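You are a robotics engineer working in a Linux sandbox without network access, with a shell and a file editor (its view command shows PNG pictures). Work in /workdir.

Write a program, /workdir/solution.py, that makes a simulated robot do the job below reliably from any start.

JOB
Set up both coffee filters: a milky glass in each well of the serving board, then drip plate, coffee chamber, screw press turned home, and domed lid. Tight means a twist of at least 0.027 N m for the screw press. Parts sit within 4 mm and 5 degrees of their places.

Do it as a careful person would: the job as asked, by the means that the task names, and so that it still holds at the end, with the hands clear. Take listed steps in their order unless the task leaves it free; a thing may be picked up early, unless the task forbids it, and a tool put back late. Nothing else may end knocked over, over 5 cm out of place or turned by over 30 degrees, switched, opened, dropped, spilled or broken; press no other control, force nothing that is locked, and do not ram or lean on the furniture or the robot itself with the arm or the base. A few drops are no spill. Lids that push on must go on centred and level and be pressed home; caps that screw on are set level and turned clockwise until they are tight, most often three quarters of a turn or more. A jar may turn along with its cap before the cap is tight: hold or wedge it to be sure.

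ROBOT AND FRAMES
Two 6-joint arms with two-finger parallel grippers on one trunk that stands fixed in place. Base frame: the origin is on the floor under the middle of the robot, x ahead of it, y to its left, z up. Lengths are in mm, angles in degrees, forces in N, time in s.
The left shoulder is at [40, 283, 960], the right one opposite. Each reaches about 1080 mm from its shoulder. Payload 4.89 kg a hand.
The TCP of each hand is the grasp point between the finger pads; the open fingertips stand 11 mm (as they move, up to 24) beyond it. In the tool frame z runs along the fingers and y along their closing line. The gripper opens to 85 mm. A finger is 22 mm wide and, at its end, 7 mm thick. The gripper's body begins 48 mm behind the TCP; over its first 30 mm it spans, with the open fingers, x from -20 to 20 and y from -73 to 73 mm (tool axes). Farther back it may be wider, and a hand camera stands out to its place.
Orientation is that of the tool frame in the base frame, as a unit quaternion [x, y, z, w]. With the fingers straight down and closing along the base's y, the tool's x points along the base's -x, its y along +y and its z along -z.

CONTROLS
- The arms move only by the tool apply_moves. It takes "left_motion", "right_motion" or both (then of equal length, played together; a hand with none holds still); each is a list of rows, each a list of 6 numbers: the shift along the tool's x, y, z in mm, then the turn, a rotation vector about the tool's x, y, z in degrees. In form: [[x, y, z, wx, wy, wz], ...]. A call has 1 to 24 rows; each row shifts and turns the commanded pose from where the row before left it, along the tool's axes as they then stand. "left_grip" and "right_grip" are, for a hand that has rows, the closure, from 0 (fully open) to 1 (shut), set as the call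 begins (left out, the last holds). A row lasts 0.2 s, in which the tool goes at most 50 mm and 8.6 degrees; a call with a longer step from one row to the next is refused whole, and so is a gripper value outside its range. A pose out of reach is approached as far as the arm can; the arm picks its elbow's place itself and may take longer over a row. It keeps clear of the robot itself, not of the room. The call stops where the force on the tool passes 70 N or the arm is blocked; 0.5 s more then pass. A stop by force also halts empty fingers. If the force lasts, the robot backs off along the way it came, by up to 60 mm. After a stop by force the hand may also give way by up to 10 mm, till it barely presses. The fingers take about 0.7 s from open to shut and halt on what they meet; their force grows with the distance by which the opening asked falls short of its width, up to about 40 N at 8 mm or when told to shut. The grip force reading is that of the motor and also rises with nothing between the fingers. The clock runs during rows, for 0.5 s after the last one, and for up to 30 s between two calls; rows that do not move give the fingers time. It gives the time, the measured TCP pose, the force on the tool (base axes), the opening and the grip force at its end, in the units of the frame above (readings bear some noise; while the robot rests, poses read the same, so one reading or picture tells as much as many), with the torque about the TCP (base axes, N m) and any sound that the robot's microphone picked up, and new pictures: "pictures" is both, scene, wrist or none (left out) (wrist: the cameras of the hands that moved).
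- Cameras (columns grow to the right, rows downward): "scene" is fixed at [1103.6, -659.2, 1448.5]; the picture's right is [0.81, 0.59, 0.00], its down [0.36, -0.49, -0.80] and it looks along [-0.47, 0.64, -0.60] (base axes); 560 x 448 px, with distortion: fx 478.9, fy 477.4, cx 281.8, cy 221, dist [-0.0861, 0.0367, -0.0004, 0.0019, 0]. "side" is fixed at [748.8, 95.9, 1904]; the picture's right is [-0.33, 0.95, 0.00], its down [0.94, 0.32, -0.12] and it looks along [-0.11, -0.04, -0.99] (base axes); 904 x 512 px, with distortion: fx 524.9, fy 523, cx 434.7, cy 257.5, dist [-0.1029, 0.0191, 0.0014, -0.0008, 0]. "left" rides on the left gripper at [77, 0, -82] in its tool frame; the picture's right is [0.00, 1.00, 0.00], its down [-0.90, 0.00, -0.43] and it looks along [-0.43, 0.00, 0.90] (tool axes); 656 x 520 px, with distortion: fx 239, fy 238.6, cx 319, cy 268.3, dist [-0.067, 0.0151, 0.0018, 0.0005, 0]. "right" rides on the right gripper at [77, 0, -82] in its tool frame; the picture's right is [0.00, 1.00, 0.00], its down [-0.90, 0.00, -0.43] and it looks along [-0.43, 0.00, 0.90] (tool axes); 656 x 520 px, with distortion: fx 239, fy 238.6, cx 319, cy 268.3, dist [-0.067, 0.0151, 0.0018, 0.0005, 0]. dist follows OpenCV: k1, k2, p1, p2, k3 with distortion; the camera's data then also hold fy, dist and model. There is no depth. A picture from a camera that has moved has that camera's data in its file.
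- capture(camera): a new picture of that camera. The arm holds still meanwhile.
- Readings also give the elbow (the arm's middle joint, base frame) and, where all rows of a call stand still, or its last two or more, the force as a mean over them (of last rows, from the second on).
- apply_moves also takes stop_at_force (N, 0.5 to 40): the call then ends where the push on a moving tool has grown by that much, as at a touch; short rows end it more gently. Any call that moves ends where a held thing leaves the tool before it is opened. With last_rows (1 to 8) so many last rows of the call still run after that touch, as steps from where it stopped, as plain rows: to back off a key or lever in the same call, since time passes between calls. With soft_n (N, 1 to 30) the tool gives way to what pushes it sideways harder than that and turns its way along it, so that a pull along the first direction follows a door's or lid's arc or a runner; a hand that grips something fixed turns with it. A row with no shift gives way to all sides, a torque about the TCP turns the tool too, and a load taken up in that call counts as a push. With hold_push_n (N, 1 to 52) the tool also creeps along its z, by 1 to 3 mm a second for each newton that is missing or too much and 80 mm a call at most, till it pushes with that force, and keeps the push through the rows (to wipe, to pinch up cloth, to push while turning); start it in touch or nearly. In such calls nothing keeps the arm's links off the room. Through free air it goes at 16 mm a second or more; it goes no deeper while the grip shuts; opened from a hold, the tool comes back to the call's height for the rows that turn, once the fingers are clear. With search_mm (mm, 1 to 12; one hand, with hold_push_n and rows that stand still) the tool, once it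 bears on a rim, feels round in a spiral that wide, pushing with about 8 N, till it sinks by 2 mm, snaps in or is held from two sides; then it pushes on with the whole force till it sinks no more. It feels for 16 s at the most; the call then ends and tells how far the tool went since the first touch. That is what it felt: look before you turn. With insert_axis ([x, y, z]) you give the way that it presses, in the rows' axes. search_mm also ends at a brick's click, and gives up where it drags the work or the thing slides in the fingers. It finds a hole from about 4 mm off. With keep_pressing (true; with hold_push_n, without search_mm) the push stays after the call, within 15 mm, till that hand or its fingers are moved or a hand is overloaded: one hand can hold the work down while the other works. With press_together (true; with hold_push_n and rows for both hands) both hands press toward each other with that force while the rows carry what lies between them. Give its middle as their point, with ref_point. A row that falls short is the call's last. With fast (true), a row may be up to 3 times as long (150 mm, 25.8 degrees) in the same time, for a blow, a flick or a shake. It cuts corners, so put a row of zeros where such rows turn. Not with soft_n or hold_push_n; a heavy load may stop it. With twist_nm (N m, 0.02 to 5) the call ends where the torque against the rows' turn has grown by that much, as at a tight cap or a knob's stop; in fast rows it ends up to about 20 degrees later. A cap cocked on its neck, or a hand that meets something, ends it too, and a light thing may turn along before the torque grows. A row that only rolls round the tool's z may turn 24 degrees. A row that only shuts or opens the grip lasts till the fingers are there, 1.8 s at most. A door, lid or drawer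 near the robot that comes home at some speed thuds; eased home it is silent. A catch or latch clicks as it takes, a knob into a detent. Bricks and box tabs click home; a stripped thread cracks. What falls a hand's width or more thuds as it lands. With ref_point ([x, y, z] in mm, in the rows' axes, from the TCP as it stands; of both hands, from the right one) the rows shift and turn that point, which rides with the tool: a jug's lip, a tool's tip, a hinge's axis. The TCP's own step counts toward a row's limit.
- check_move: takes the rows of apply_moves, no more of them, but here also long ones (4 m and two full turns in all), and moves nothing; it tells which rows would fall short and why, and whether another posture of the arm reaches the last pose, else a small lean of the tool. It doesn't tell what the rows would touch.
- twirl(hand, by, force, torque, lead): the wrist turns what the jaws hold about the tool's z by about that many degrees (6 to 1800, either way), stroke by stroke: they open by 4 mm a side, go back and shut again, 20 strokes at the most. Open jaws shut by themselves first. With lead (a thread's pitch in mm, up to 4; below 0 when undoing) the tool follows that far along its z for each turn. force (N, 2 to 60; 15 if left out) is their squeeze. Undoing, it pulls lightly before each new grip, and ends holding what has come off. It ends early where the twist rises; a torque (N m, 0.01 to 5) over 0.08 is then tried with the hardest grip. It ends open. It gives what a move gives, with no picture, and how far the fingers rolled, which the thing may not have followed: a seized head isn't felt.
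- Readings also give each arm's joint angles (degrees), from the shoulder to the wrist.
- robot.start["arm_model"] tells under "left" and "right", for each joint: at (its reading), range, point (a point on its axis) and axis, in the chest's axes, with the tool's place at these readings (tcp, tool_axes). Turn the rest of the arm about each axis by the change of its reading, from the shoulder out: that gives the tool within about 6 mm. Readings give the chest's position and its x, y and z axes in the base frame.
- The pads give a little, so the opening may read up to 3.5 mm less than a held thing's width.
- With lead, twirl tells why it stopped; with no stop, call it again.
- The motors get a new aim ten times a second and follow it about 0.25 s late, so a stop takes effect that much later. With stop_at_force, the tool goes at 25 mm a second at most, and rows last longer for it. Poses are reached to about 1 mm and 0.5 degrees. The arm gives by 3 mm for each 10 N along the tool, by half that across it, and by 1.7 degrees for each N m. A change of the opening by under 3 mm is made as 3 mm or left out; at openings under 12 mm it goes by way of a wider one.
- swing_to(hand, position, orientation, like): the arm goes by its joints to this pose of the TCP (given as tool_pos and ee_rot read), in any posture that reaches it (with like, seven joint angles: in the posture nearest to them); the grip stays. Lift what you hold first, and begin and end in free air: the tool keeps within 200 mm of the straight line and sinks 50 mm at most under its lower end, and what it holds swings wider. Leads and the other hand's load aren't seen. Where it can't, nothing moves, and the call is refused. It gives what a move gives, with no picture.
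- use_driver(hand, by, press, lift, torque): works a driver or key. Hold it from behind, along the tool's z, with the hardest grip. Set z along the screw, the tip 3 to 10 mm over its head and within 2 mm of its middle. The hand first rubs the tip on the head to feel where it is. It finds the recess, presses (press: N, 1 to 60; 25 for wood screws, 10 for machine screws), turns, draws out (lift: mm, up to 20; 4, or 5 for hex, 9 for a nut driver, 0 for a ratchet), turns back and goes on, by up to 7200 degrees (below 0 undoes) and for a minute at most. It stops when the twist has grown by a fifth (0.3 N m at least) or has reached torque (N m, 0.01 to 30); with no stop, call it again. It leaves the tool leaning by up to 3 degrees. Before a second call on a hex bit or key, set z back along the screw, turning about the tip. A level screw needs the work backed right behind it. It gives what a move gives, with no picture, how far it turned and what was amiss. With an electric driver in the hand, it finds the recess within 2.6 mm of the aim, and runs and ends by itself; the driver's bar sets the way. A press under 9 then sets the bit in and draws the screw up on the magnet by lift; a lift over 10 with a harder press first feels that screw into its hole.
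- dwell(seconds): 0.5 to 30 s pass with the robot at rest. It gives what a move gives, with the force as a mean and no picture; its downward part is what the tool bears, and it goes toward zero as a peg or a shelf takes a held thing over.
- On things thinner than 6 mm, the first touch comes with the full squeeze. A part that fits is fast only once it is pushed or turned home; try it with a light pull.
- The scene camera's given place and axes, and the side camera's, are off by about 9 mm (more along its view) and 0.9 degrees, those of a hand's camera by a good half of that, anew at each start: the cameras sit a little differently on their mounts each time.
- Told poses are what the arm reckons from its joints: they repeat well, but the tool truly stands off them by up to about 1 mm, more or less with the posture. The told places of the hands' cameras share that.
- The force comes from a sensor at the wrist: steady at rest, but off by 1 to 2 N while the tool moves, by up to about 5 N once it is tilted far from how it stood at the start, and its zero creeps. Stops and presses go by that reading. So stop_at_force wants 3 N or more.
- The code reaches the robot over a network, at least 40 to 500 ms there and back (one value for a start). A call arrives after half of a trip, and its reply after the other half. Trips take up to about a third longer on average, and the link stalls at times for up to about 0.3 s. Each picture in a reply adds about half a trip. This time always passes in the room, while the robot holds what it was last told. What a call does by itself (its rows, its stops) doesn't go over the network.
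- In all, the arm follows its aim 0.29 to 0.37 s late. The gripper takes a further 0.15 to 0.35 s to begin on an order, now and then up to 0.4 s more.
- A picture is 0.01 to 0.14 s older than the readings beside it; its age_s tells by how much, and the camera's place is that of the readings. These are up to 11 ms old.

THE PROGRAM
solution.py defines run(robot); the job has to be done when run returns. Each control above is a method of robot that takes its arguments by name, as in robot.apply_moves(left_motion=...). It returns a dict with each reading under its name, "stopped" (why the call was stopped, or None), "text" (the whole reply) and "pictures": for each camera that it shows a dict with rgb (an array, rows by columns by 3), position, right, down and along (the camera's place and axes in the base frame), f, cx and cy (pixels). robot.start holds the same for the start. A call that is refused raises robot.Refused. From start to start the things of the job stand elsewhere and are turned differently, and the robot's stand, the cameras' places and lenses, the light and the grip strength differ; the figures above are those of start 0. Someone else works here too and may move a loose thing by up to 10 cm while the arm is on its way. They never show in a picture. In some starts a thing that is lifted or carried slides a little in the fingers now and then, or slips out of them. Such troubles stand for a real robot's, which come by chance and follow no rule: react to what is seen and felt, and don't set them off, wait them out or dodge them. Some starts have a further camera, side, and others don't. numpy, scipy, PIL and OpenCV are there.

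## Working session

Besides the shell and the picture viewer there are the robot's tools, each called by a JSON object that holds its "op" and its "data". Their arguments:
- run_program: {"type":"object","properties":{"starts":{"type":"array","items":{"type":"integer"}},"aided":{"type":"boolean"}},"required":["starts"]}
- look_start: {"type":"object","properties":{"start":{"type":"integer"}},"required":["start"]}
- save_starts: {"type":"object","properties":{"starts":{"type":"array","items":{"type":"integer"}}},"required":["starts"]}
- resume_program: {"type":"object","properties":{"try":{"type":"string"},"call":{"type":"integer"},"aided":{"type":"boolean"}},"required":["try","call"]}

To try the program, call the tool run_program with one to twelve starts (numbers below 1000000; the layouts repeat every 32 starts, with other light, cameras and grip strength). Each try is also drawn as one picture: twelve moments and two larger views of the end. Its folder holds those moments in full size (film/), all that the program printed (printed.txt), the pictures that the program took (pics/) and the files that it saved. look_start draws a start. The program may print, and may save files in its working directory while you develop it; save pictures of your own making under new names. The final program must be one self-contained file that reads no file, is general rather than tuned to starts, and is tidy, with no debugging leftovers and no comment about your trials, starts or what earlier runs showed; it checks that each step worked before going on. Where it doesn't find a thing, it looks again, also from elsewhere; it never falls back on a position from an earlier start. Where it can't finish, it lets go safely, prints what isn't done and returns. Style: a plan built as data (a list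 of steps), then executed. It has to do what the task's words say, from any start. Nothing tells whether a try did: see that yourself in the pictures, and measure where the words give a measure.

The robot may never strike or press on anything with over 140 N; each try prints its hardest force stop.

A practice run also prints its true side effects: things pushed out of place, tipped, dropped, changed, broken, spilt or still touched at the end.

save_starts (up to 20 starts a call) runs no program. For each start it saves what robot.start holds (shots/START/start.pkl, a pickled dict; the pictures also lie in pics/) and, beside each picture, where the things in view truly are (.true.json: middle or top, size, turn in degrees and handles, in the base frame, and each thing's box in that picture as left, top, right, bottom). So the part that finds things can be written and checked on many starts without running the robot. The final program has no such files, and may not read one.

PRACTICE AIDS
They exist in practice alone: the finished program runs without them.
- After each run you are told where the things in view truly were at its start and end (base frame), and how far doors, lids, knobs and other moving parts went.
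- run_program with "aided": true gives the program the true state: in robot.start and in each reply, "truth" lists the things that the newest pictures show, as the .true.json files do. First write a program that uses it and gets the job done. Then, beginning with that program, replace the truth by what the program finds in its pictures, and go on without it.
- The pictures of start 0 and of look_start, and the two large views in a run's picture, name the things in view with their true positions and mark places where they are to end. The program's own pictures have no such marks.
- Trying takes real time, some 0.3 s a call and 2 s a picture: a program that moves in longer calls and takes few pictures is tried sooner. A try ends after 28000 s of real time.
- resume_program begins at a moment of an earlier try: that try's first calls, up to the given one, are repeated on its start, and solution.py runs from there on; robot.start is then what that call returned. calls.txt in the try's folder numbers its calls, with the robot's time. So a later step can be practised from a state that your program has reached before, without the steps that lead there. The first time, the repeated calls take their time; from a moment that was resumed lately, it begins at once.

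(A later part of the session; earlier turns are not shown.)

View /workdir/v/a.png

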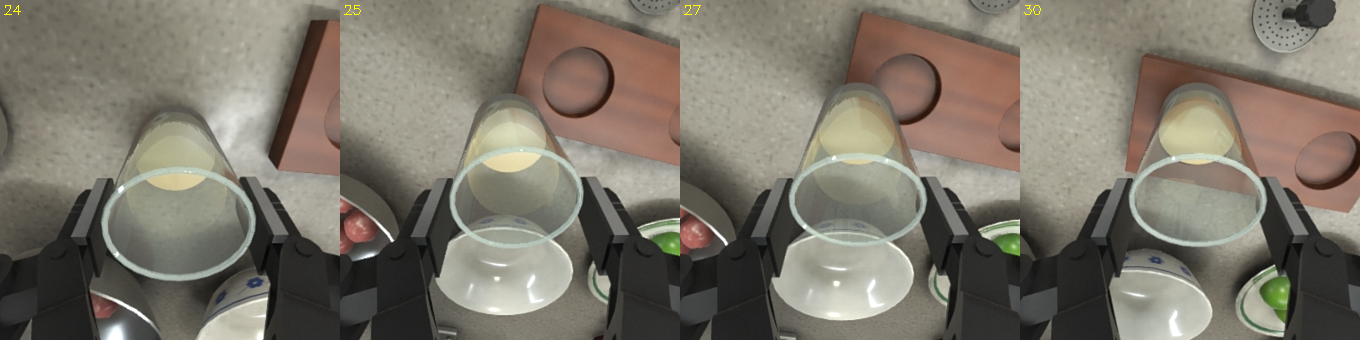

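```bash
cd /workdir && wc -l src/*.py && cat src/a_core.py
```

```text
  409 src/a_core.py
  219 src/b_view.py
  342 src/c_find.py
  286 src/d_grip.py
  476 src/e_job.py
 1732 total
"""Sets up two drip coffee filters on a serving board.

Lengths are in mm, angles in degrees, forces in N. A hand's pose is the array
[x, y, z, yaw, lean]: the TCP, the turn about the vertical, and the lean about the closing line.
"""
import functools
import itertools
from dataclasses import dataclass, field, replace

import cv2
import numpy as np
from scipy.ndimage import label, maximum_filter
from scipy.optimize import least_squares
from scipy.spatial import Delaunay
from scipy.spatial.transform import Rotation

UP = np.array([0.0, 0.0, 1.0])
FULL_OPENING = 85.0
NO_LOAD = np.zeros((0, 4))


class Unfinished(Exception):
    """A step cannot be completed."""


class Slipped(Unfinished):
    """A carried part is no longer held as it was."""


# ---------------------------------------------------------------- the things

@dataclass(frozen=True)
class Kind:
    """A round part. Heights count from its foot."""
    name: str
    radius: float
    height: float
    width: float = 0      # between the pads when it is held
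    opening: float = 0    # of the jaws on the way to it
    hold: float = 0       # height of the grip
    bite: float = 0       # length of pad below the grip
    floor: float = 0      # the fingertips stay above this height
    max_lean: float = 0
    rise: float = 0       # its foot above the foot of what it is set on
    lip: float = 0        # how far above its seat it stands when it rests on the rim around that
    max_tilt: float = 0   # at which it may come to rest after a fall, short of upside down


BOARD_LENGTH, BOARD_WIDTH, BOARD_HEIGHT, WELL_SPACING = 210.0, 94.0, 17.0, 116.0
WELL = Kind("well", 28.5, BOARD_HEIGHT)
GLASS = Kind("milky glass", 31, 85, 61, 85, 82, 24, 40, 50, 8.0, 9, 100)
PLATE = Kind("drip plate", 39.5, 19, 78, 85, 13, 8, 4.5, 45, 79.0, 6, 50)
CHAMBER = Kind("coffee chamber", 30, 60, 60.5, 85, 49, 13, 28, 55, 8.0, 11, 105)
PRESS = Kind("screw press", 25, 47, 16, 40, 40, 10, 27, 30, 26.5, 34, 125)
LID = Kind("domed lid", 34, 37, 16.5, 40, 31, 5, 26, 30, 54.0, 6, 145)
KINDS = (GLASS, PLATE, CHAMBER, PRESS, LID)
GOES_ON = {GLASS: WELL, PLATE: GLASS, CHAMBER: PLATE, PRESS: CHAMBER, LID: CHAMBER}
HOME_RISE = 22.0    # the foot of a press that is turned home, above that of its chamber


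@dataclass(eq=False)
class Part:
    kind: Kind
    foot: np.ndarray
    up: np.ndarray = field(default_factory=UP.copy)

    def middle(self):
        return self.foot + self.kind.height / 2 * self.up

    def tilt(self):
        return np.degrees(np.arctan2(np.hypot(*self.up[:2]), self.up[2]))

    def bearing(self):
        return np.degrees(np.arctan2(self.up[1], self.up[0]))

    def bounds(self):
        """The upright cylinder around it: x, y, radius and top."""
        (x, y, z), half, sideways = self.middle(), self.kind.height / 2, np.hypot(*self.up[:2])
        return x, y, self.kind.radius + half * sideways, z + half * abs(self.up[2]) + self.kind.radius * sideways

    def upright_foot(self):
        """The foot that it would have if it were set upright about the place of its grip."""
        return self.foot + self.kind.hold * (self.up - UP)


@dataclass
class World:
    """What is known of the counter and of what stands on it."""
    top: float = 0.0
    loose: list = field(default_factory=list)
    stacks: list = field(default_factory=list)    # for each well, its parts by kind
    clutter: np.ndarray = field(default_factory=lambda: np.zeros((0, 4)))
    places: list = field(default_factory=list)    # where the parts stood at first

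    def wells(self):
        return np.array([stack[WELL].foot for stack in self.stacks])

    def parts(self, without=()):
        stacked = [stack[kind] for stack in self.stacks for kind in KINDS if kind in stack]
        return [part for part in self.loose + stacked if part not in without]

    def things(self, without=()):
        """What stands on counter and board, as upright cylinders: rows of x, y, radius and top."""
        return np.vstack([np.reshape([part.bounds() for part in self.parts(without)], (-1, 4)), self.clutter])

    def board(self):
        """The board, as such cylinders."""
        if not self.stacks:
            return np.zeros((0, 4))
        first, second = self.wells()
        along = (second - first) / np.linalg.norm(second - first)
        discs = [(a, 23.5, 26) for a in np.linspace(0, 81.5, 4)] + [(97, 39, 10)]
        centres = {(a * forth, b * left, radius) for a, b, radius in discs for forth in (-1, 1) for left in (-1, 1)}
        return np.array([[*((first + second) / 2 + a * along + b * np.cross(UP, along))[:2], radius,
                          self.top + BOARD_HEIGHT] for a, b, radius in centres])

    def obstacles(self, without=()):
        return np.vstack([self.things(without), self.board()])

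    def around(self, part):
        """The obstacles to a hand that takes a part: all but the part and the stack that it stands on."""
        beneath = [stack for stack in self.stacks if np.linalg.norm((stack[WELL].foot - part.foot)[:2]) < 15]
        return self.obstacles([part] + [other for stack in beneath for other in stack.values()])


def room_around(places, obstacles):
    """How far some places are, in plan, from the nearest obstacle."""
    return np.min(np.linalg.norm(places[..., None, :2] - obstacles[:, :2], axis=-1) - obstacles[:, 2], -1, initial=1e3)


# ---------------------------------------------------------------- the hand's shape

def wrap(angle):
    return (angle + 180.0) % 360.0 - 180.0


def tool_axes(pose):
    """The tool's axes as columns, for one pose or for an array of them."""
    yaw, lean = np.radians(pose[..., 3]), np.radians(pose[..., 4])
    ahead = np.stack([np.cos(yaw), np.sin(yaw), 0 * yaw], -1)
    cos, sin = np.cos(lean)[..., None], np.sin(lean)[..., None]
    return np.stack([-cos * ahead - sin * UP, np.cross(UP, ahead), sin * ahead - cos * UP], -1)


def raised(pose, height):
    return pose + np.array([0, 0, height, 0, 0])


def fingertip(opening):
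    """How far the fingertips stand beyond the TCP; the fingers swing on links 57 mm long."""
    return np.sqrt(57.15 ** 2 - (opening / 2 - 5.7) ** 2) - 32.7


def hand_balls(opening):
    """The hand as balls in the tool frame: rows of x, y, z and radius."""
    half, tip = opening / 2, fingertip(opening)
    finger = [(7, half + 4, tip - 4, 4), (5, half + 7, tip - 13, 7), (5, half + 7, tip - 27, 7),
              (8, half + 19, tip - 47, 12), (8, half / 2 + 38, tip - 68, 12), (8, 56, tip - 92, 12)]
    balls = [(sx * x, sy * y, z, r) for x, y, z, r in finger for sx in (-1, 1) for sy in (-1, 1)]
    balls += [(0, 0, -75, 27), (0, 0, -120, 42), (0, 0, -165, 42), (0, 0, -210, 48),
              (-42, 0, -98, 24), (55, 0, -110, 14), (84, 0, -98, 23)]
    return np.array(balls, float)


def grip_offset(kind, lean):
    """The TCP of a hand at yaw 0 that holds a part, seen from the part's foot."""
    axes = tool_axes(np.array([0, 0, 0, 0, lean], float))
    on_pad = np.array([5 * np.sin(np.radians(lean)) * (kind.bite < 12), 0, fingertip(kind.width) - kind.bite])
    offset = kind.hold * UP - axes @ on_pad
    lowest = offset[2] + min(axes[2] @ [x, 0, fingertip(kind.width)] for x in (-11, 11))
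    return offset + max(0.0, kind.floor - lowest) * UP


def load_balls(kind, offset, lean):
    """A held part as balls in the tool frame."""
    centres = np.vstack([ring(radius, height, count)[0] for height in np.linspace(10, kind.height - 9, 5)
                         for radius, count in ((kind.radius - 9, 12), (kind.radius / 2 - 7, 4))])
    return np.c_[(centres - offset) @ tool_axes(np.array([0, 0, 0, 0, lean], float)), np.full(len(centres), 10)]


def hand_at(foot, offset, yaw, lean):
    """The poses that put a part's foot at a place; the arguments may be arrays."""
    yaw, lean = np.broadcast_arrays(np.asarray(yaw, float), lean)
    cos, sin = np.cos(np.radians(yaw)), np.sin(np.radians(yaw))
    x, y, z = np.moveaxis(offset, -1, 0)
    return np.stack([foot[0] + cos * x - sin * y, foot[1] + sin * x + cos * y, foot[2] + z + 0 * yaw, yaw, lean], -1)


# ---------------------------------------------------------------- an arm

class Arm:
    """One arm: its reach, its moves and its camera."""

    def __init__(self, robot, side, world):
        self.robot, self.side, self.world = robot, side, world
        self.reply = robot.start
        model = robot.start["arm_model"][side]
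        points, axes = np.array(model["point"]), np.array(model["axis"])
        link = lambda a, b: np.linalg.norm(np.cross(points[b] - points[a], axes[1]))
        neck = (points[6] - points[5]) @ axes[5]
        self.base = points[0] + robot.start["chest position"]
        self.span = link(1, 3) + link(3, 4)
        self.sideways = (points[5] - points[0]) @ axes[1]
        self.neck = abs(neck)
        self.length = np.linalg.norm(model["tcp"] - points[5] - neck * axes[5])
        self.roll_limit = model["range"][6][1] - 8
        self.sightings = []
        self.camera_place = self.camera_axes = self.reading_error = self.aim = self.wells = None
        self.camera_error = np.zeros(6)
        self.load = NO_LOAD
        self.settled_view()

    def read(self, name):
        return self.reply[f"{self.side}_{name}"]

    def told_frame(self):
        return np.array(self.read("tool_pos"), float), Rotation.from_quat(self.read("ee_rot")).as_matrix()

    def take_reading(self):
        """Takes the measured pose as the one that the next rows start from."""
        place, axes = self.told_frame()
        self.aim = place - self.reading_error, axes

    @property
    def pose(self):
        place, axes = self.aim
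        yaw = np.degrees(np.arctan2(-axes[0, 1], axes[1, 1]))
        pose = np.array([*place, yaw, np.degrees(np.arctan2(-axes[2, 0], -axes[2, 2]))])
        return self.unwound(pose)

    def well_below(self, place):
        """The point on the nearest well's axis, as this arm sees it, that is level with a place."""
        return np.r_[min(self.wells, key=lambda well: np.linalg.norm(well - place))[:2], place[2]]

    def heading(self, place):
        away = place[..., :2] - self.base[:2]
        distance = np.linalg.norm(away, axis=-1)
        return np.degrees(np.arctan2(away[..., 1], away[..., 0]) - np.arcsin(self.sideways / distance))

    def unwound(self, pose):
        """The same pose, with the yaw that the wrist gets to without passing its stop."""
        pose = np.array(pose, float)
        heading = self.heading(pose)
        pose[..., 3] = heading + wrap(pose[..., 3] - heading)
        return pose

    def wrist(self, pose):
        """The two corners of the wrist, the arm's spare length, and the roll of the last joint."""
        axes = tool_axes(pose)
        outer = pose[..., :3] - self.length * axes[..., 2]
        heading = np.radians(self.heading(outer))
        across = np.stack([-np.sin(heading), np.cos(heading), 0 * heading], -1)
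        ahead = np.cross(axes[..., 2], across)
        ahead /= np.linalg.norm(ahead, axis=-1, keepdims=True)
        inner = outer - self.neck * ahead - self.sideways * across
        spare = self.span - np.linalg.norm(inner - self.base, axis=-1)
        roll = np.arctan2(-np.sum(axes[..., 1] * ahead, -1), np.sum(axes[..., 1] * np.cross(ahead, axes[..., 2]), -1))
        return outer, inner, spare, np.degrees(roll)

    def spare(self, pose):
        """The arm's spare length at a pose; below zero it is out of reach."""
        _, _, spare, roll = self.wrist(pose)
        return np.where(abs(roll) > self.roll_limit, -1000.0, spare)

    def within_reach(self, pose, spare=2.0):
        """The pose, drawn toward the shoulder as far as it is out of reach."""
        pose = np.array(pose, float)
        for _ in range(4):
            inward = self.base[:2] - pose[..., :2]
            short = np.maximum(0, spare - self.wrist(pose)[2])[..., None]
            pose[..., :2] += 1.05 * short * inward / np.linalg.norm(inward, axis=-1, keepdims=True)
        return pose

    def balls(self, poses, opening, load):
        """Centres and radii of the balls that enclose wrist, hand and load at each pose."""
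        shape = np.vstack([hand_balls(opening), load])
        centres = poses[:, None, :3] + np.einsum("nij,bj->nbi", tool_axes(poses), shape[:, :3])
        outer, inner, _, _ = self.wrist(poses)
        joints = np.stack([outer, (outer + inner) / 2, inner, 0.85 * inner + 0.15 * self.base], 1)
        return np.concatenate([centres, joints], 1), np.r_[shape[:, 3], 62, 70, 62, 50]

    def clearance(self, poses, opening, obstacles, load=NO_LOAD):
        """The gap between the hand and the nearest obstacle at each pose."""
        centres, radii = self.balls(poses, opening, load)
        gap = np.min((centres[..., 2] - radii - self.world.top)[:, radii > 10], axis=1)
        for x, y, radius, top in obstacles:
            aside = np.hypot(centres[..., 0] - x, centres[..., 1] - y) - radius
            above = centres[..., 2] - top
            distance = np.hypot(np.maximum(aside, 0), np.maximum(above, 0)) + np.minimum(np.maximum(aside, above), 0)
            gap = np.minimum(gap, np.min(distance - radii, axis=1))
        return gap

    def overhead(self, poses, opening, margin=14.0):
        """The poses, each raised until hand and load pass over all that is known."""
        poses = self.within_reach(poses)
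        centres, radii = self.balls(poses, opening, self.load)
        lift = np.zeros(len(poses))
        for x, y, radius, top in self.world.obstacles():
            over = np.hypot(centres[..., 0] - x, centres[..., 1] - y) < radius + radii + margin
            lift = np.maximum(lift, np.max(over * (top + margin + radii - centres[..., 2]), axis=1))
        poses[:, 2] += lift
        return poses

    def route(self, start, goal, opening):
        """Poses from start to goal, straight in plan and as high as the obstacles ask. A load is kept low."""
        start, goal = self.unwound(start), self.unwound(goal)
        count = int(max(np.linalg.norm((goal - start)[:2]) / 8, np.max(abs(goal - start)[3:]) / 4)) + 2
        poses = np.linspace(start, goal, count)
        if len(self.load):
            poses[:, 2] = np.minimum(poses[:, 2], start[2])
        poses = self.overhead(poses, opening)
        heights = maximum_filter(poses[:, 2], 3)
        poses[:, 2] = np.minimum(np.maximum.accumulate(heights), np.maximum.accumulate(heights[::-1])[::-1])
        return self.within_reach(np.vstack([np.linspace(start, poses[0], 5), poses, np.linspace(poses[-1], goal, 5)]))

    def call(self, rows, opening=None, look=False, **options):
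        """Plays rows; returns why the call was stopped, or None."""
        if opening is not None:
            options[f"{self.side}_grip"] = float(np.clip(1 - opening / FULL_OPENING, 0, 1))
        if look:
            options["pictures"] = "wrist"
        self.reply = self.robot.apply_moves(**{f"{self.side}_motion": rows}, **options)
        return self.reply["stopped"]

    def follow(self, poses, look=False, **options):
        """Moves through poses, one row each; returns why the move was stopped, or None."""
        frames = [(pose[:3].copy(), tool_axes(pose)) for pose in poses]
        frames += frames[-1:] * (2 if look else 0)
        while frames:
            batch, frames, rows = frames[:24], frames[24:], []
            for place, axes in batch:
                turn = Rotation.from_matrix(self.aim[1].T @ axes).as_rotvec(degrees=True)
                rows.append(np.r_[self.aim[1].T @ (place - self.aim[0]), turn].tolist())
                self.aim = place, axes
            stopped = self.call(rows, look=look and not frames, **options)
            astray = np.linalg.norm(self.told_frame()[0] - self.aim[0]) > 8
            if stopped or (astray and abs(self.read("contact_force")[2]) < 4):
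                self.take_reading()
            if stopped:
                return stopped
        return None

    def glide(self, path, pace=40.0, **options):
        """Moves along a path at up to pace mm a row, slower at its ends and corners."""
        path = np.vstack([self.pose, path])
        steps = np.diff(path, axis=0)
        rows = np.maximum(np.linalg.norm(steps[:, :3], axis=1) / pace, np.linalg.norm(steps[:, 3:], axis=1) / 7.5)
        if pace > 15:
            rows = np.maximum(rows, abs(steps[:, 2]) / 25)
        clock = np.r_[0, np.cumsum(rows + 1e-9)]
        ticks = np.linspace(0, clock[-1], int(np.ceil(clock[-1] + 1e-6)) + 1)
        if pace > 15 and clock[-1] > 1:
            ticks = np.r_[0, ticks[1] / 3, ticks[1:-1], clock[-1] - ticks[1] / 3, clock[-1]]
        poses = np.stack([np.interp(ticks[1:], clock, column) for column in path.T], -1)
        return self.follow(poses, **options)

    def travel(self, goal, opening=None, rise=0.0, **options):
        """Rises, and goes to a pose over everything that stands in the way."""
        path = self.route(raised(self.pose, rise), goal, max(self.read("grip_width"), opening or 0))
        return self.glide(path, 30.0 if len(self.load) else 45.0, opening=opening, **options)

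    def grip(self, opening, look=False):
        self.call([[0.0] * 6], opening=opening, look=look)
        return self.read("grip_width")

    def view(self):
        """The hand camera's picture from the last call, or else a new one."""
        picture = (self.reply.get("pictures") or {}).get(self.side)
        if picture is None:
            picture = self.robot.capture(camera=self.side)["pictures"][self.side]
        view = View(picture, self.camera_error)
        self.learn_mount(view)
        axes = view.told_axes @ self.camera_axes.T
        view.hand = view.told_place - axes @ self.camera_place, axes
        view.cover(hand_balls(self.read("grip_width")))
        return view

    def learn_mount(self, view):
        """Fits the camera's told place on the hand, and the readings' offset from it, to all views so far."""
        place, axes = self.told_frame()
        self.sightings.append((np.c_[axes, -np.eye(3)], view.told_place - place, axes.T @ view.told_axes))
        slopes, offsets, turns = zip(*self.sightings)
        solution = np.linalg.lstsq(np.vstack([*slopes, 0.2 * np.eye(6)[3:]]), np.r_[np.ravel(offsets), 0, 0, 0], None)
        self.camera_place, self.reading_error = np.split(solution[0], 2)
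        self.camera_axes = orthonormal(np.mean(turns, axis=0))

    def settled_view(self):
        """A view in free air, where the camera's place tells the hand's pose better than the readings do."""
        view = self.view()
        self.aim = view.hand
        return view

    def look_from(self, pose, **options):
        stopped = self.travel(pose, look=True, **options)
        if stopped:
            raise (Slipped if len(self.load) else Unfinished)(f"the {self.side} arm was stopped: {stopped}")
        return self.settled_view()

    def look_at(self, target, turn, lean, distance):
        """A view of a point, along a line that passes the fingers."""
        pose = np.array([0, 0, 0, self.heading(target) + turn, lean], float)
        pose[:3] = target - tool_axes(pose) @ (self.camera_place + distance * np.array([-0.2, 0, 0.98]))
        return self.look_from(self.overhead(self.within_reach(pose[None], 12), FULL_OPENING)[0], opening=FULL_OPENING)


def orthonormal(matrix):
    left, _, right = np.linalg.svd(matrix)
    return left @ right
```

```bash
cd /workdir && cat src/b_view.py && cat mk.sh && cat dev/trace.py
```

```text
# ---------------------------------------------------------------- pictures

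CAMERA_SLACK = np.array([5, 5, 5, 0.5, 0.5, 0.5])


class View:
    """A picture and its camera. The error is how the camera sits off its told place and axes."""

    def __init__(self, picture, error):
        self.rgb = np.asarray(picture["rgb"])
        self.told_place = np.array(picture["position"], float)
        self.told_axes = orthonormal(np.array([picture["right"], picture["down"], picture["along"]], float).T)
        self.focal = np.array([picture["f"], picture.get("fy", picture["f"])])
        self.centre = np.array([picture["cx"], picture["cy"]])
        self.distortion = np.array(picture.get("dist", np.zeros(5)), float)
        self.error = error
        self.smooth = cv2.GaussianBlur(self.rgb.astype(np.float32), (0, 0), 0.7)
        self.clear = np.pad(np.ones(np.subtract(self.rgb.shape[:2], 8), np.float32), 4)
        self.hand = None

    def frame(self, error=None):
        error = self.error if error is None else error
        turn = Rotation.from_rotvec(error[3:], degrees=True).as_matrix()
        return self.told_place + self.told_axes @ error[:3], self.told_axes @ turn

    def distort(self, flat):
        k1, k2, p1, p2, k3 = self.distortion
        x, y = flat[..., 0], flat[..., 1]
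        square = np.minimum(x * x + y * y, 4.0)
        radial = 1 + square * (k1 + square * (k2 + square * k3))
        return np.stack([x * radial + 2 * p1 * x * y + p2 * (square + 2 * x * x),
                         y * radial + p1 * (square + 2 * y * y) + 2 * p2 * x * y], -1)

    def project(self, points, error=None):
        place, axes = self.frame(error)
        local = (points - place) @ axes
        return self.distort(local[..., :2] / np.maximum(local[..., 2:], 1.0)) * self.focal + self.centre

    def rays(self, pixels):
        seen = flat = (np.asarray(pixels, float) - self.centre) / self.focal
        for _ in range(8):
            flat = flat + seen - self.distort(flat)
        rays = np.concatenate([flat, np.ones_like(flat[..., :1])], -1) @ self.frame()[1].T
        return rays / np.linalg.norm(rays, axis=-1, keepdims=True)

    def on_level(self, pixels, height):
        """Where the rays of pixels meet a level plane."""
        place, rays = self.frame()[0], self.rays(pixels)
        return place + rays * ((height - place[2]) / np.minimum(rays[..., 2], -1e-3))[..., None]

    def cover(self, balls):
        """Marks what is hidden behind balls that ride on the hand."""
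        place, axes = self.hand
        centres = place + balls[:, :3] @ axes.T - self.frame()[0]
        ahead = centres @ self.frame()[1][:, 2] > balls[:, 3] + 10
        rows, columns = self.clear.shape
        rays = self.rays(np.stack(np.meshgrid(np.arange(1.5, columns, 4), np.arange(1.5, rows, 4)), -1))
        for side in (ahead & (balls[:, 1] >= 0), ahead & (balls[:, 1] <= 0)):
            hidden = rays @ centres[side].T > np.sqrt(np.sum(centres[side] ** 2, 1) - (balls[side, 3] + 1.5) ** 2)
            hidden = cv2.morphologyEx(hidden.any(-1).astype(np.uint8), cv2.MORPH_CLOSE, np.ones((7, 7), np.uint8))
            self.clear *= cv2.resize(1 - hidden.astype(np.float32), (columns, rows))

    def edges(self, points, tangents, sense, reach):
        """Looks up to reach pixels across a predicted contour for its edge.

        The sense is 1 or -1 for a step that is brighter outside or inside, 0 for any step and 2 for a
        bright line. Returns the edge's pixels, the contour's normals and a weight for each.
        """
        pixels = self.project(points)
        along = self.project(points + 0.1 * tangents) - pixels
        normals = along[:, ::-1] * [-1, 1] / (np.linalg.norm(along, axis=1, keepdims=True) + 1e-9)
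        offsets = np.arange(-reach - 1, reach + 1.01, 0.125)
        profiles = sample(self.smooth, pixels[:, None] + offsets[:, None] * normals[:, None], cv2.INTER_CUBIC)
        if sense == 2:
            strength = np.mean(2 * profiles[:, 8:-8] - profiles[:, 16:] - profiles[:, :-16], -1)
        else:
            slope = profiles[:, 12:-4] - profiles[:, 4:-12]
            strength = sense * slope.mean(-1) if sense else np.sqrt(np.mean(slope ** 2, -1))
        offsets = offsets[8:-8]
        best = np.argmax(strength * (1 - 0.3 * (offsets / reach) ** 2), axis=1)
        peak = np.maximum(strength[np.arange(len(best)), best], 0)
        weights = peak ** 2 / (peak ** 2 + 36) * (abs(offsets[best]) < reach - 0.1) * self.shows(points)
        return pixels + offsets[best, None] * normals, normals, weights

    def shows(self, points):
        return sample(self.clear, self.project(points)[None])[0] > 0.9

    def cues(self):
        """Per pixel: the direction and clarity of edges, and how milky, dark or black it is."""
        across, down = (cv2.Sobel(self.smooth, cv2.CV_32F, *order, scale=1 / 8) for order in ((1, 0), (0, 1)))
        tensor = np.stack([np.mean(a * b, -1) for a, b in ((across, across), (across, down), (down, down))], -1)
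        tensor = cv2.GaussianBlur(tensor, (0, 0), 0.9)
        energy = tensor[..., 0] + tensor[..., 2]
        usual = np.median(self.smooth[self.clear > 0.9], axis=0)
        red, green, blue = np.moveaxis(np.log((self.smooth + 4) / (usual + 4)), -1, 0)
        creamy = ramp(green - blue, 0.11, 0.1) * ramp(-abs(red - green), -0.12, 0.1) * ramp(green, -0.5, 0.3)
        return {"ring": tensor / (energy + 3 * np.median(energy) + 1)[..., None],
                "milk": np.maximum(creamy, ramp(green, 0.25, 0.25)),
                "dark": ramp(-green, 0.4, 0.5), "black": ramp(-green, 0.9, 0.6)}


def ramp(value, middle, width):
    return np.clip(0.5 + (value - middle) / width, 0, 1)


def sample(image, pixels, interpolation=cv2.INTER_LINEAR):
    return cv2.remap(image, np.clip(pixels, -9, 9999).astype(np.float32), None, interpolation)


def ring(radius, height, count=48):
    """Points and tangents of a level circle, counter-clockwise."""
    angles = np.arange(count) * 2 * np.pi / count
    outward = np.stack([np.cos(angles), np.sin(angles), 0 * angles], -1)
    return radius * outward + height * UP, np.cross(UP, outward)


# ---------------------------------------------------------------- finding the board

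def board_corners(board):
    """The corners of a board given as x, y, the height of the counter and its turn; the upper four first."""
    along = np.array([np.cos(np.radians(board[3])), np.sin(np.radians(board[3])), 0])
    return np.array([board[:3] + a * BOARD_LENGTH / 2 * along + b * BOARD_WIDTH / 2 * np.cross(UP, along) + z * UP
                     for z in (BOARD_HEIGHT, 0) for a, b in ((1, 1), (-1, 1), (-1, -1), (1, -1))])


def wood_patches(view):
    """The outlines of the red-brown patches in a picture."""
    red, green, blue = np.moveaxis(np.log(cv2.GaussianBlur(view.rgb.astype(np.float32), (0, 0), 0.8) + 6), -1, 0)
    warm, yellow = red - green - np.median(red - green), green - blue - np.median(green - blue)
    wood = (warm > 0.17) & (warm < 0.9) & (yellow > -0.15) & (yellow < 0.45)
    wood = cv2.morphologyEx(wood.astype(np.uint8), cv2.MORPH_OPEN, np.ones((3, 3), np.uint8))
    outlines, _ = cv2.findContours(wood, cv2.RETR_EXTERNAL, cv2.CHAIN_APPROX_NONE)
    return [outline[:, 0].astype(float) for outline in outlines if cv2.contourArea(outline) > 250]


def overlap(outline, corners):
    """How well an outline fills the hull of some pixels: intersection over union."""
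    hulls = [cv2.convexHull(points.astype(np.float32)) for points in (outline, corners)]
    shared = cv2.intersectConvexConvex(*hulls)[0]
    areas = [cv2.contourArea(hull) for hull in hulls]
    return shared / (sum(areas) - shared + 1) * cv2.contourArea(outline.astype(np.float32)) / areas[0]


def board_guesses(views, shoulders):
    """Places where red-brown patches have the board's shape and size, the likeliest first."""
    patches = [wood_patches(view) for view in views]
    angles = np.radians(np.arange(0, 360, 15))
    sides = np.array([np.cos(angles), np.sin(angles)])

    def matches(board):
        for view, outlines in zip(views, patches):
            corners = view.project(board_corners(board))
            fits = [overlap(outline, corners) for outline in outlines]
            if fits and max(fits) > 0.3:
                yield max(fits), view, outlines[int(np.argmax(fits))]

    guesses = []
    for view, outlines in zip(views, patches):
        for outline in outlines:
            flat = view.on_level(outline, view.told_place[2] - 500)[:, :2]
            middle, size, turn = cv2.minAreaRect(flat.astype(np.float32))
            if not 1.5 < max(size) / (min(size) + 1) < 3:
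                continue
            scale = 1.04 * BOARD_LENGTH / max(size)
            board = np.r_[view.told_place + scale * np.r_[middle - view.told_place[:2], -500] - BOARD_HEIGHT * UP,
                          turn + 90 * (size[0] < size[1])]
            for _ in range(3):
                seen = [(v, np.max(o @ sides, axis=0) + 0.5) for _, v, o in matches(board)]
                if seen:
                    board = least_squares(lambda b: np.concatenate(
                        [np.max(v.project(board_corners(b)) @ sides, axis=0) - reach for v, reach in seen]),
                        board, loss="soft_l1", max_nfev=15).x
            guesses.append((sum(max(0, fit - 0.6) for fit, _, _ in matches(board)), board))
    guesses.sort(key=lambda guess: -guess[0])
    return [board for fit, board in guesses
            if fit > 0.1 and np.min(np.linalg.norm(shoulders - board[:3], axis=1)) < 1100]


def wells_of(board):
    along = np.array([np.cos(np.radians(board[3])), np.sin(np.radians(board[3])), 0])
    return np.array([board[:3] + side * WELL_SPACING / 2 * along for side in (-1, 1)])


def board_contour(board):
    """Points and tangents along the rims of the wells and the upper edges of the board."""
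    rim, tangents = ring(WELL.radius, BOARD_HEIGHT)
    contours = [(well + rim, tangents) for well in wells_of(board)]
    corners = board_corners(board)[:4]
    for start, end in zip(corners, np.roll(corners, -1, axis=0)):
        points = start + np.linspace(0.06, 0.94, 24)[:, None] * (end - start)
        contours.append((points, np.tile((end - start) / np.linalg.norm(end - start), (24, 1))))
    return tuple(np.vstack(part) for part in zip(*contours))


def fit_board(views, board, error=None):
    """Fits the board to its edges; given the views' shared camera error, fits that too, in place.

    Returns the board and the share of its visible contour that lies on an edge.
    """
    def misses(guess, found):
        points, trial = board_contour(guess[:4])[0], None if error is None else guess[4:]
        return np.concatenate([np.sum((view.project(points, trial) - pixels) * normals, 1) * weights
                               for view, (pixels, normals, weights) in zip(views, found)])

    def residuals(guess, found):
        return np.r_[misses(guess, found), 0.3 * guess[4:] / CAMERA_SLACK[:len(guess) - 4]]

    guess = np.r_[board, [] if error is None else error]
    for reach in (9, 7, 5, 3, 2, 1.5, 1.5):
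        found = [view.edges(*board_contour(guess[:4]), 0, reach) for view in views]
        guess = least_squares(residuals, guess, args=(found,), loss="cauchy", f_scale=reach / 5, max_nfev=12).x
        if error is not None:
            error[:] = guess[4:]
    weights = np.concatenate([weights for _, _, weights in found])
    visible = sum(view.shows(board_contour(guess[:4])[0]).sum() for view in views)
    return guess[:4], np.sum((abs(misses(guess, found)) < 0.6 * weights) & (weights > 0.3)) / max(visible, 50)
#!/bin/sh
cd /workdir
cat src/a_core.py src/b_view.py src/c_find.py src/d_grip.py src/e_job.py > /tmp/m.py
if [ "$1" = final ]; then cp /tmp/m.py solution.py; else cat /tmp/m.py dev/trace.py $1 > solution.py; fi
python3 -c "import ast;ast.parse(open('/workdir/solution.py').read())"


# ======== development tracing
import pickle, sys, time as _time, traceback
class Rec:
    def __init__(s,robot):
        s.r=robot; s.start=robot.start; s.Refused=robot.Refused; s.log=[]; s.n=0; s.truth=robot.start.get('truth') or []; s.last=robot.start; s.lines=[]; s.step=''
        s.log.append(dict(n=0,name='start',tag='',reply={k:v for k,v in robot.start.items() if k!='pictures'},pics=list(robot.start['pictures'])))
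    def say(s,*a,loud=False):
        l='%3d %5.0fs '%(s.n,s.last.get('t',0))+' '.join(str(np.round(x,1)) if isinstance(x,np.ndarray) else '%.2f'%x if isinstance(x,float) else str(x) for x in a); s.lines.append(l)
        if loud: print(l[:200])
    def __getattr__(s,name):
        def f(**k):
            fr=sys._getframe(); names=[]
            while fr: names.append(fr.f_code.co_name); fr=fr.f_back
            tag='/'.join(n for n in names[::-1] if n in vars(Job) or n in('look_from','look_at','grip'))
            try: r=getattr(s.r,name)(**k)
            except s.Refused as e: s.say('REFUSED',tag,e,k,loud=True); raise
            s.n+=1
            if 't' in r: s.last=r
            if r.get('pictures'): s.truth=r.get('truth') or []
            s.log.append(dict(n=s.n,name=name,tag=tag,step=s.step,args=k,reply={a:b for a,b in r.items() if a!='pictures'},pics=list(r.get('pictures') or {})))
            extra=[l for l in r['text'].split('\n') if not l.startswith(('t:','left','right','chest','taken','stopped in row'))]
            st=r.get('stopped'); usual=st and ('as much as was asked' in st or 'amount asked' in st)
            if extra or (st and not (usual and ('lower' in tag or 'turn_until' in tag))): s.say('!!',tag,st,extra,loud=True)
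            if 'turn_until' in tag and 'twist_nm' in k:
                sd='left' if 'left_motion' in k else 'right'; s.say('    stroke',r[sd+'_tool_pos'],r[sd+'_contact_force'],r[sd+'_joint angles'][6],bool(st))
            return r
        return f
    def near(s,name,foot,h):
        T=[t for t in s.truth if t['name']==name]
        if not T: return None,None
        t=min(T,key=lambda t:np.linalg.norm(np.array(t['centre'])-foot-[0,0,h/2])); return np.array(t['centre'])-[0,0,h/2],t['tilt']
R=None
def _wrap(owner,name,after):
    f=getattr(owner,name) if owner else globals()[name]
    def g(*a,**k):
        r=f(*a,**k); after(r,*a,**k); return r
    if owner: setattr(owner,name,g)
    else: globals()[name]=g
def _cmp(kind,foot):
    t,tilt=R.near(kind.name,foot,kind.height); return ('',) if t is None else ('err',foot-t,'tilt',tilt)
_wrap(None,'fit_board',lambda r,v,b,e=None:R.say('board',r[0],r[1],'' if e is None else np.array(e)))
_wrap(None,'find_again',lambda r,v,k,f,reach=0:R.say('   again',k.name,None,f,*_cmp(k,f),loud=True) if r is None else R.say('   again',k.name,r,'moved',(r-f)[:2],*_cmp(k,r)))
_wrap(None,'find_askew',lambda r,v,p:R.say('   askew',p.kind.name,*((r[0],r[1]*57.3,*_cmp(p.kind,r[0])) if r else (None,)),loud=True))
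_wrap(None,'press_height',lambda r,v,c:R.say('   press height',float(r),*_cmp(PRESS,c+r*UP)))
_wrap(None,'best_stroke',lambda r,*a:R.say('   stroke',r[0].side,*r[1:]))
_wrap(Job,'take_stock',lambda r,j:[R.say('   part',p.kind.name,p.foot) for p in j.world.loose]+[R.say('   clutter',c) for c in j.world.clutter])
_wrap(Job,'reach_for',lambda r,j,g,wary:R.say('  reach',r,g.arm.side,'cost',float(g.cost),g.pose(),loud=not r))
_wrap(Job,'search',lambda r,j,p:R.say('  searched',p.kind.name,p.middle(),float(p.tilt()),*_cmp(p.kind,p.middle()-p.kind.height/2*UP),loud=True))
_wrap(None,'fit_any_way',lambda r,v,p:len(v)==2 and R.say('  confirm',p.kind.name,float(r[1]),r[0].middle(),float(r[0].tilt()),loud=r[1]<0.6))
_wrap(None,'best_turnover',lambda r,a,p,s:R.say('  turnover',r.arm.side,float(r.cost),r.take,r.put,loud=True))
_wrap(Job,'lower',lambda r,j,seat,yaw,wary:R.say('  lowered',r,j.hold.foot()-seat,'seat',seat,'yaw',float(yaw),loud=not r))
_wrap(Job,'sits_well',lambda r,j,st,k,v,l:R.say('  sits',k.name,r,'off',(st[k].foot-st[GOES_ON[k]].foot)[:2],'tilt',float(np.degrees(np.arccos(fit_part([v],CONTOURS[k],st[k].foot,freedoms=NEARLY_LEVEL)[1][2,2]))),'true',*R.near(k.name,st[k].foot,k.height),loud=not r))
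_notice=Job.notice
def _n(j,views,middle,reach):
    old={p:p.foot for p in j.world.loose}; seen=_notice(j,views,middle,reach)
    for p in seen:
        if np.linalg.norm(p.foot-old[p])>4: R.say('  MOVED',p.kind.name,old[p],p.foot,*_cmp(p.kind,p.foot),loud=True)
    return seen
Job.notice=_n
def _true_seat(h,view):
    place,axes=view.hand; t,tilt=R.near(h.kind.name,place+axes@h.seat[:3],h.kind.height)
    return ('',) if t is None else ('true',axes.T@(t-place)-h.first_seat[:3],tilt)
def _h0(r,h,g,v):
    h.first_seat=h.seat; ts=_true_seat(h,v); h.true0=ts[1] if len(ts)>1 else np.zeros(3); R.say('   hold',h.seat,'bias',h.bias,*ts)
_wrap(Hold,'__init__',_h0)
def _sup(r,h,v):
    ts=_true_seat(h,v)
    if len(ts)>1: ts=('true',ts[1]-h.true0,ts[2])
    R.say('   support',h.kind.name,float(r),*ts,loud=r<0.5 or (len(ts)>1 and (np.linalg.norm(ts[1])>2.8 or ts[2]>2)))
_wrap(Hold,'support',_sup)
_follow=Hold.follow
def _f(h,v):
    old=h.seat; _follow(h,v)
    if h.seat is not old: R.say('   SLID',h.seat-h.first_seat,float(h.measure(v,h.seat+h.bias,0.1)[1]),loud=True)
Hold.follow=_f
_make_plan=make_plan
def make_plan():
    def traced(s):
        def act(job,*a):
            R.step=s.title; R.say('==',s.title); t=_time.process_time(); s.action(job,*a); R.say('   cpu',_time.process_time()-t)
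        return Step(s.title,act,s.arguments)
    return [traced(s) for s in _make_plan()]
_run=run
def run(robot):
    global R
    R=Rec(robot); np.set_printoptions(suppress=True,linewidth=200)
    try: _run(R)
    except Exception: R.say(traceback.format_exc()); raise
    finally:
        import resource; R.say('max rss MB',resource.getrusage(0).ru_maxrss//1024,'cpu',_time.process_time())
        pickle.dump(R.log,open('log.pkl','wb')); open('trace.txt','w').write('\n'.join(R.lines)+'\n')
```

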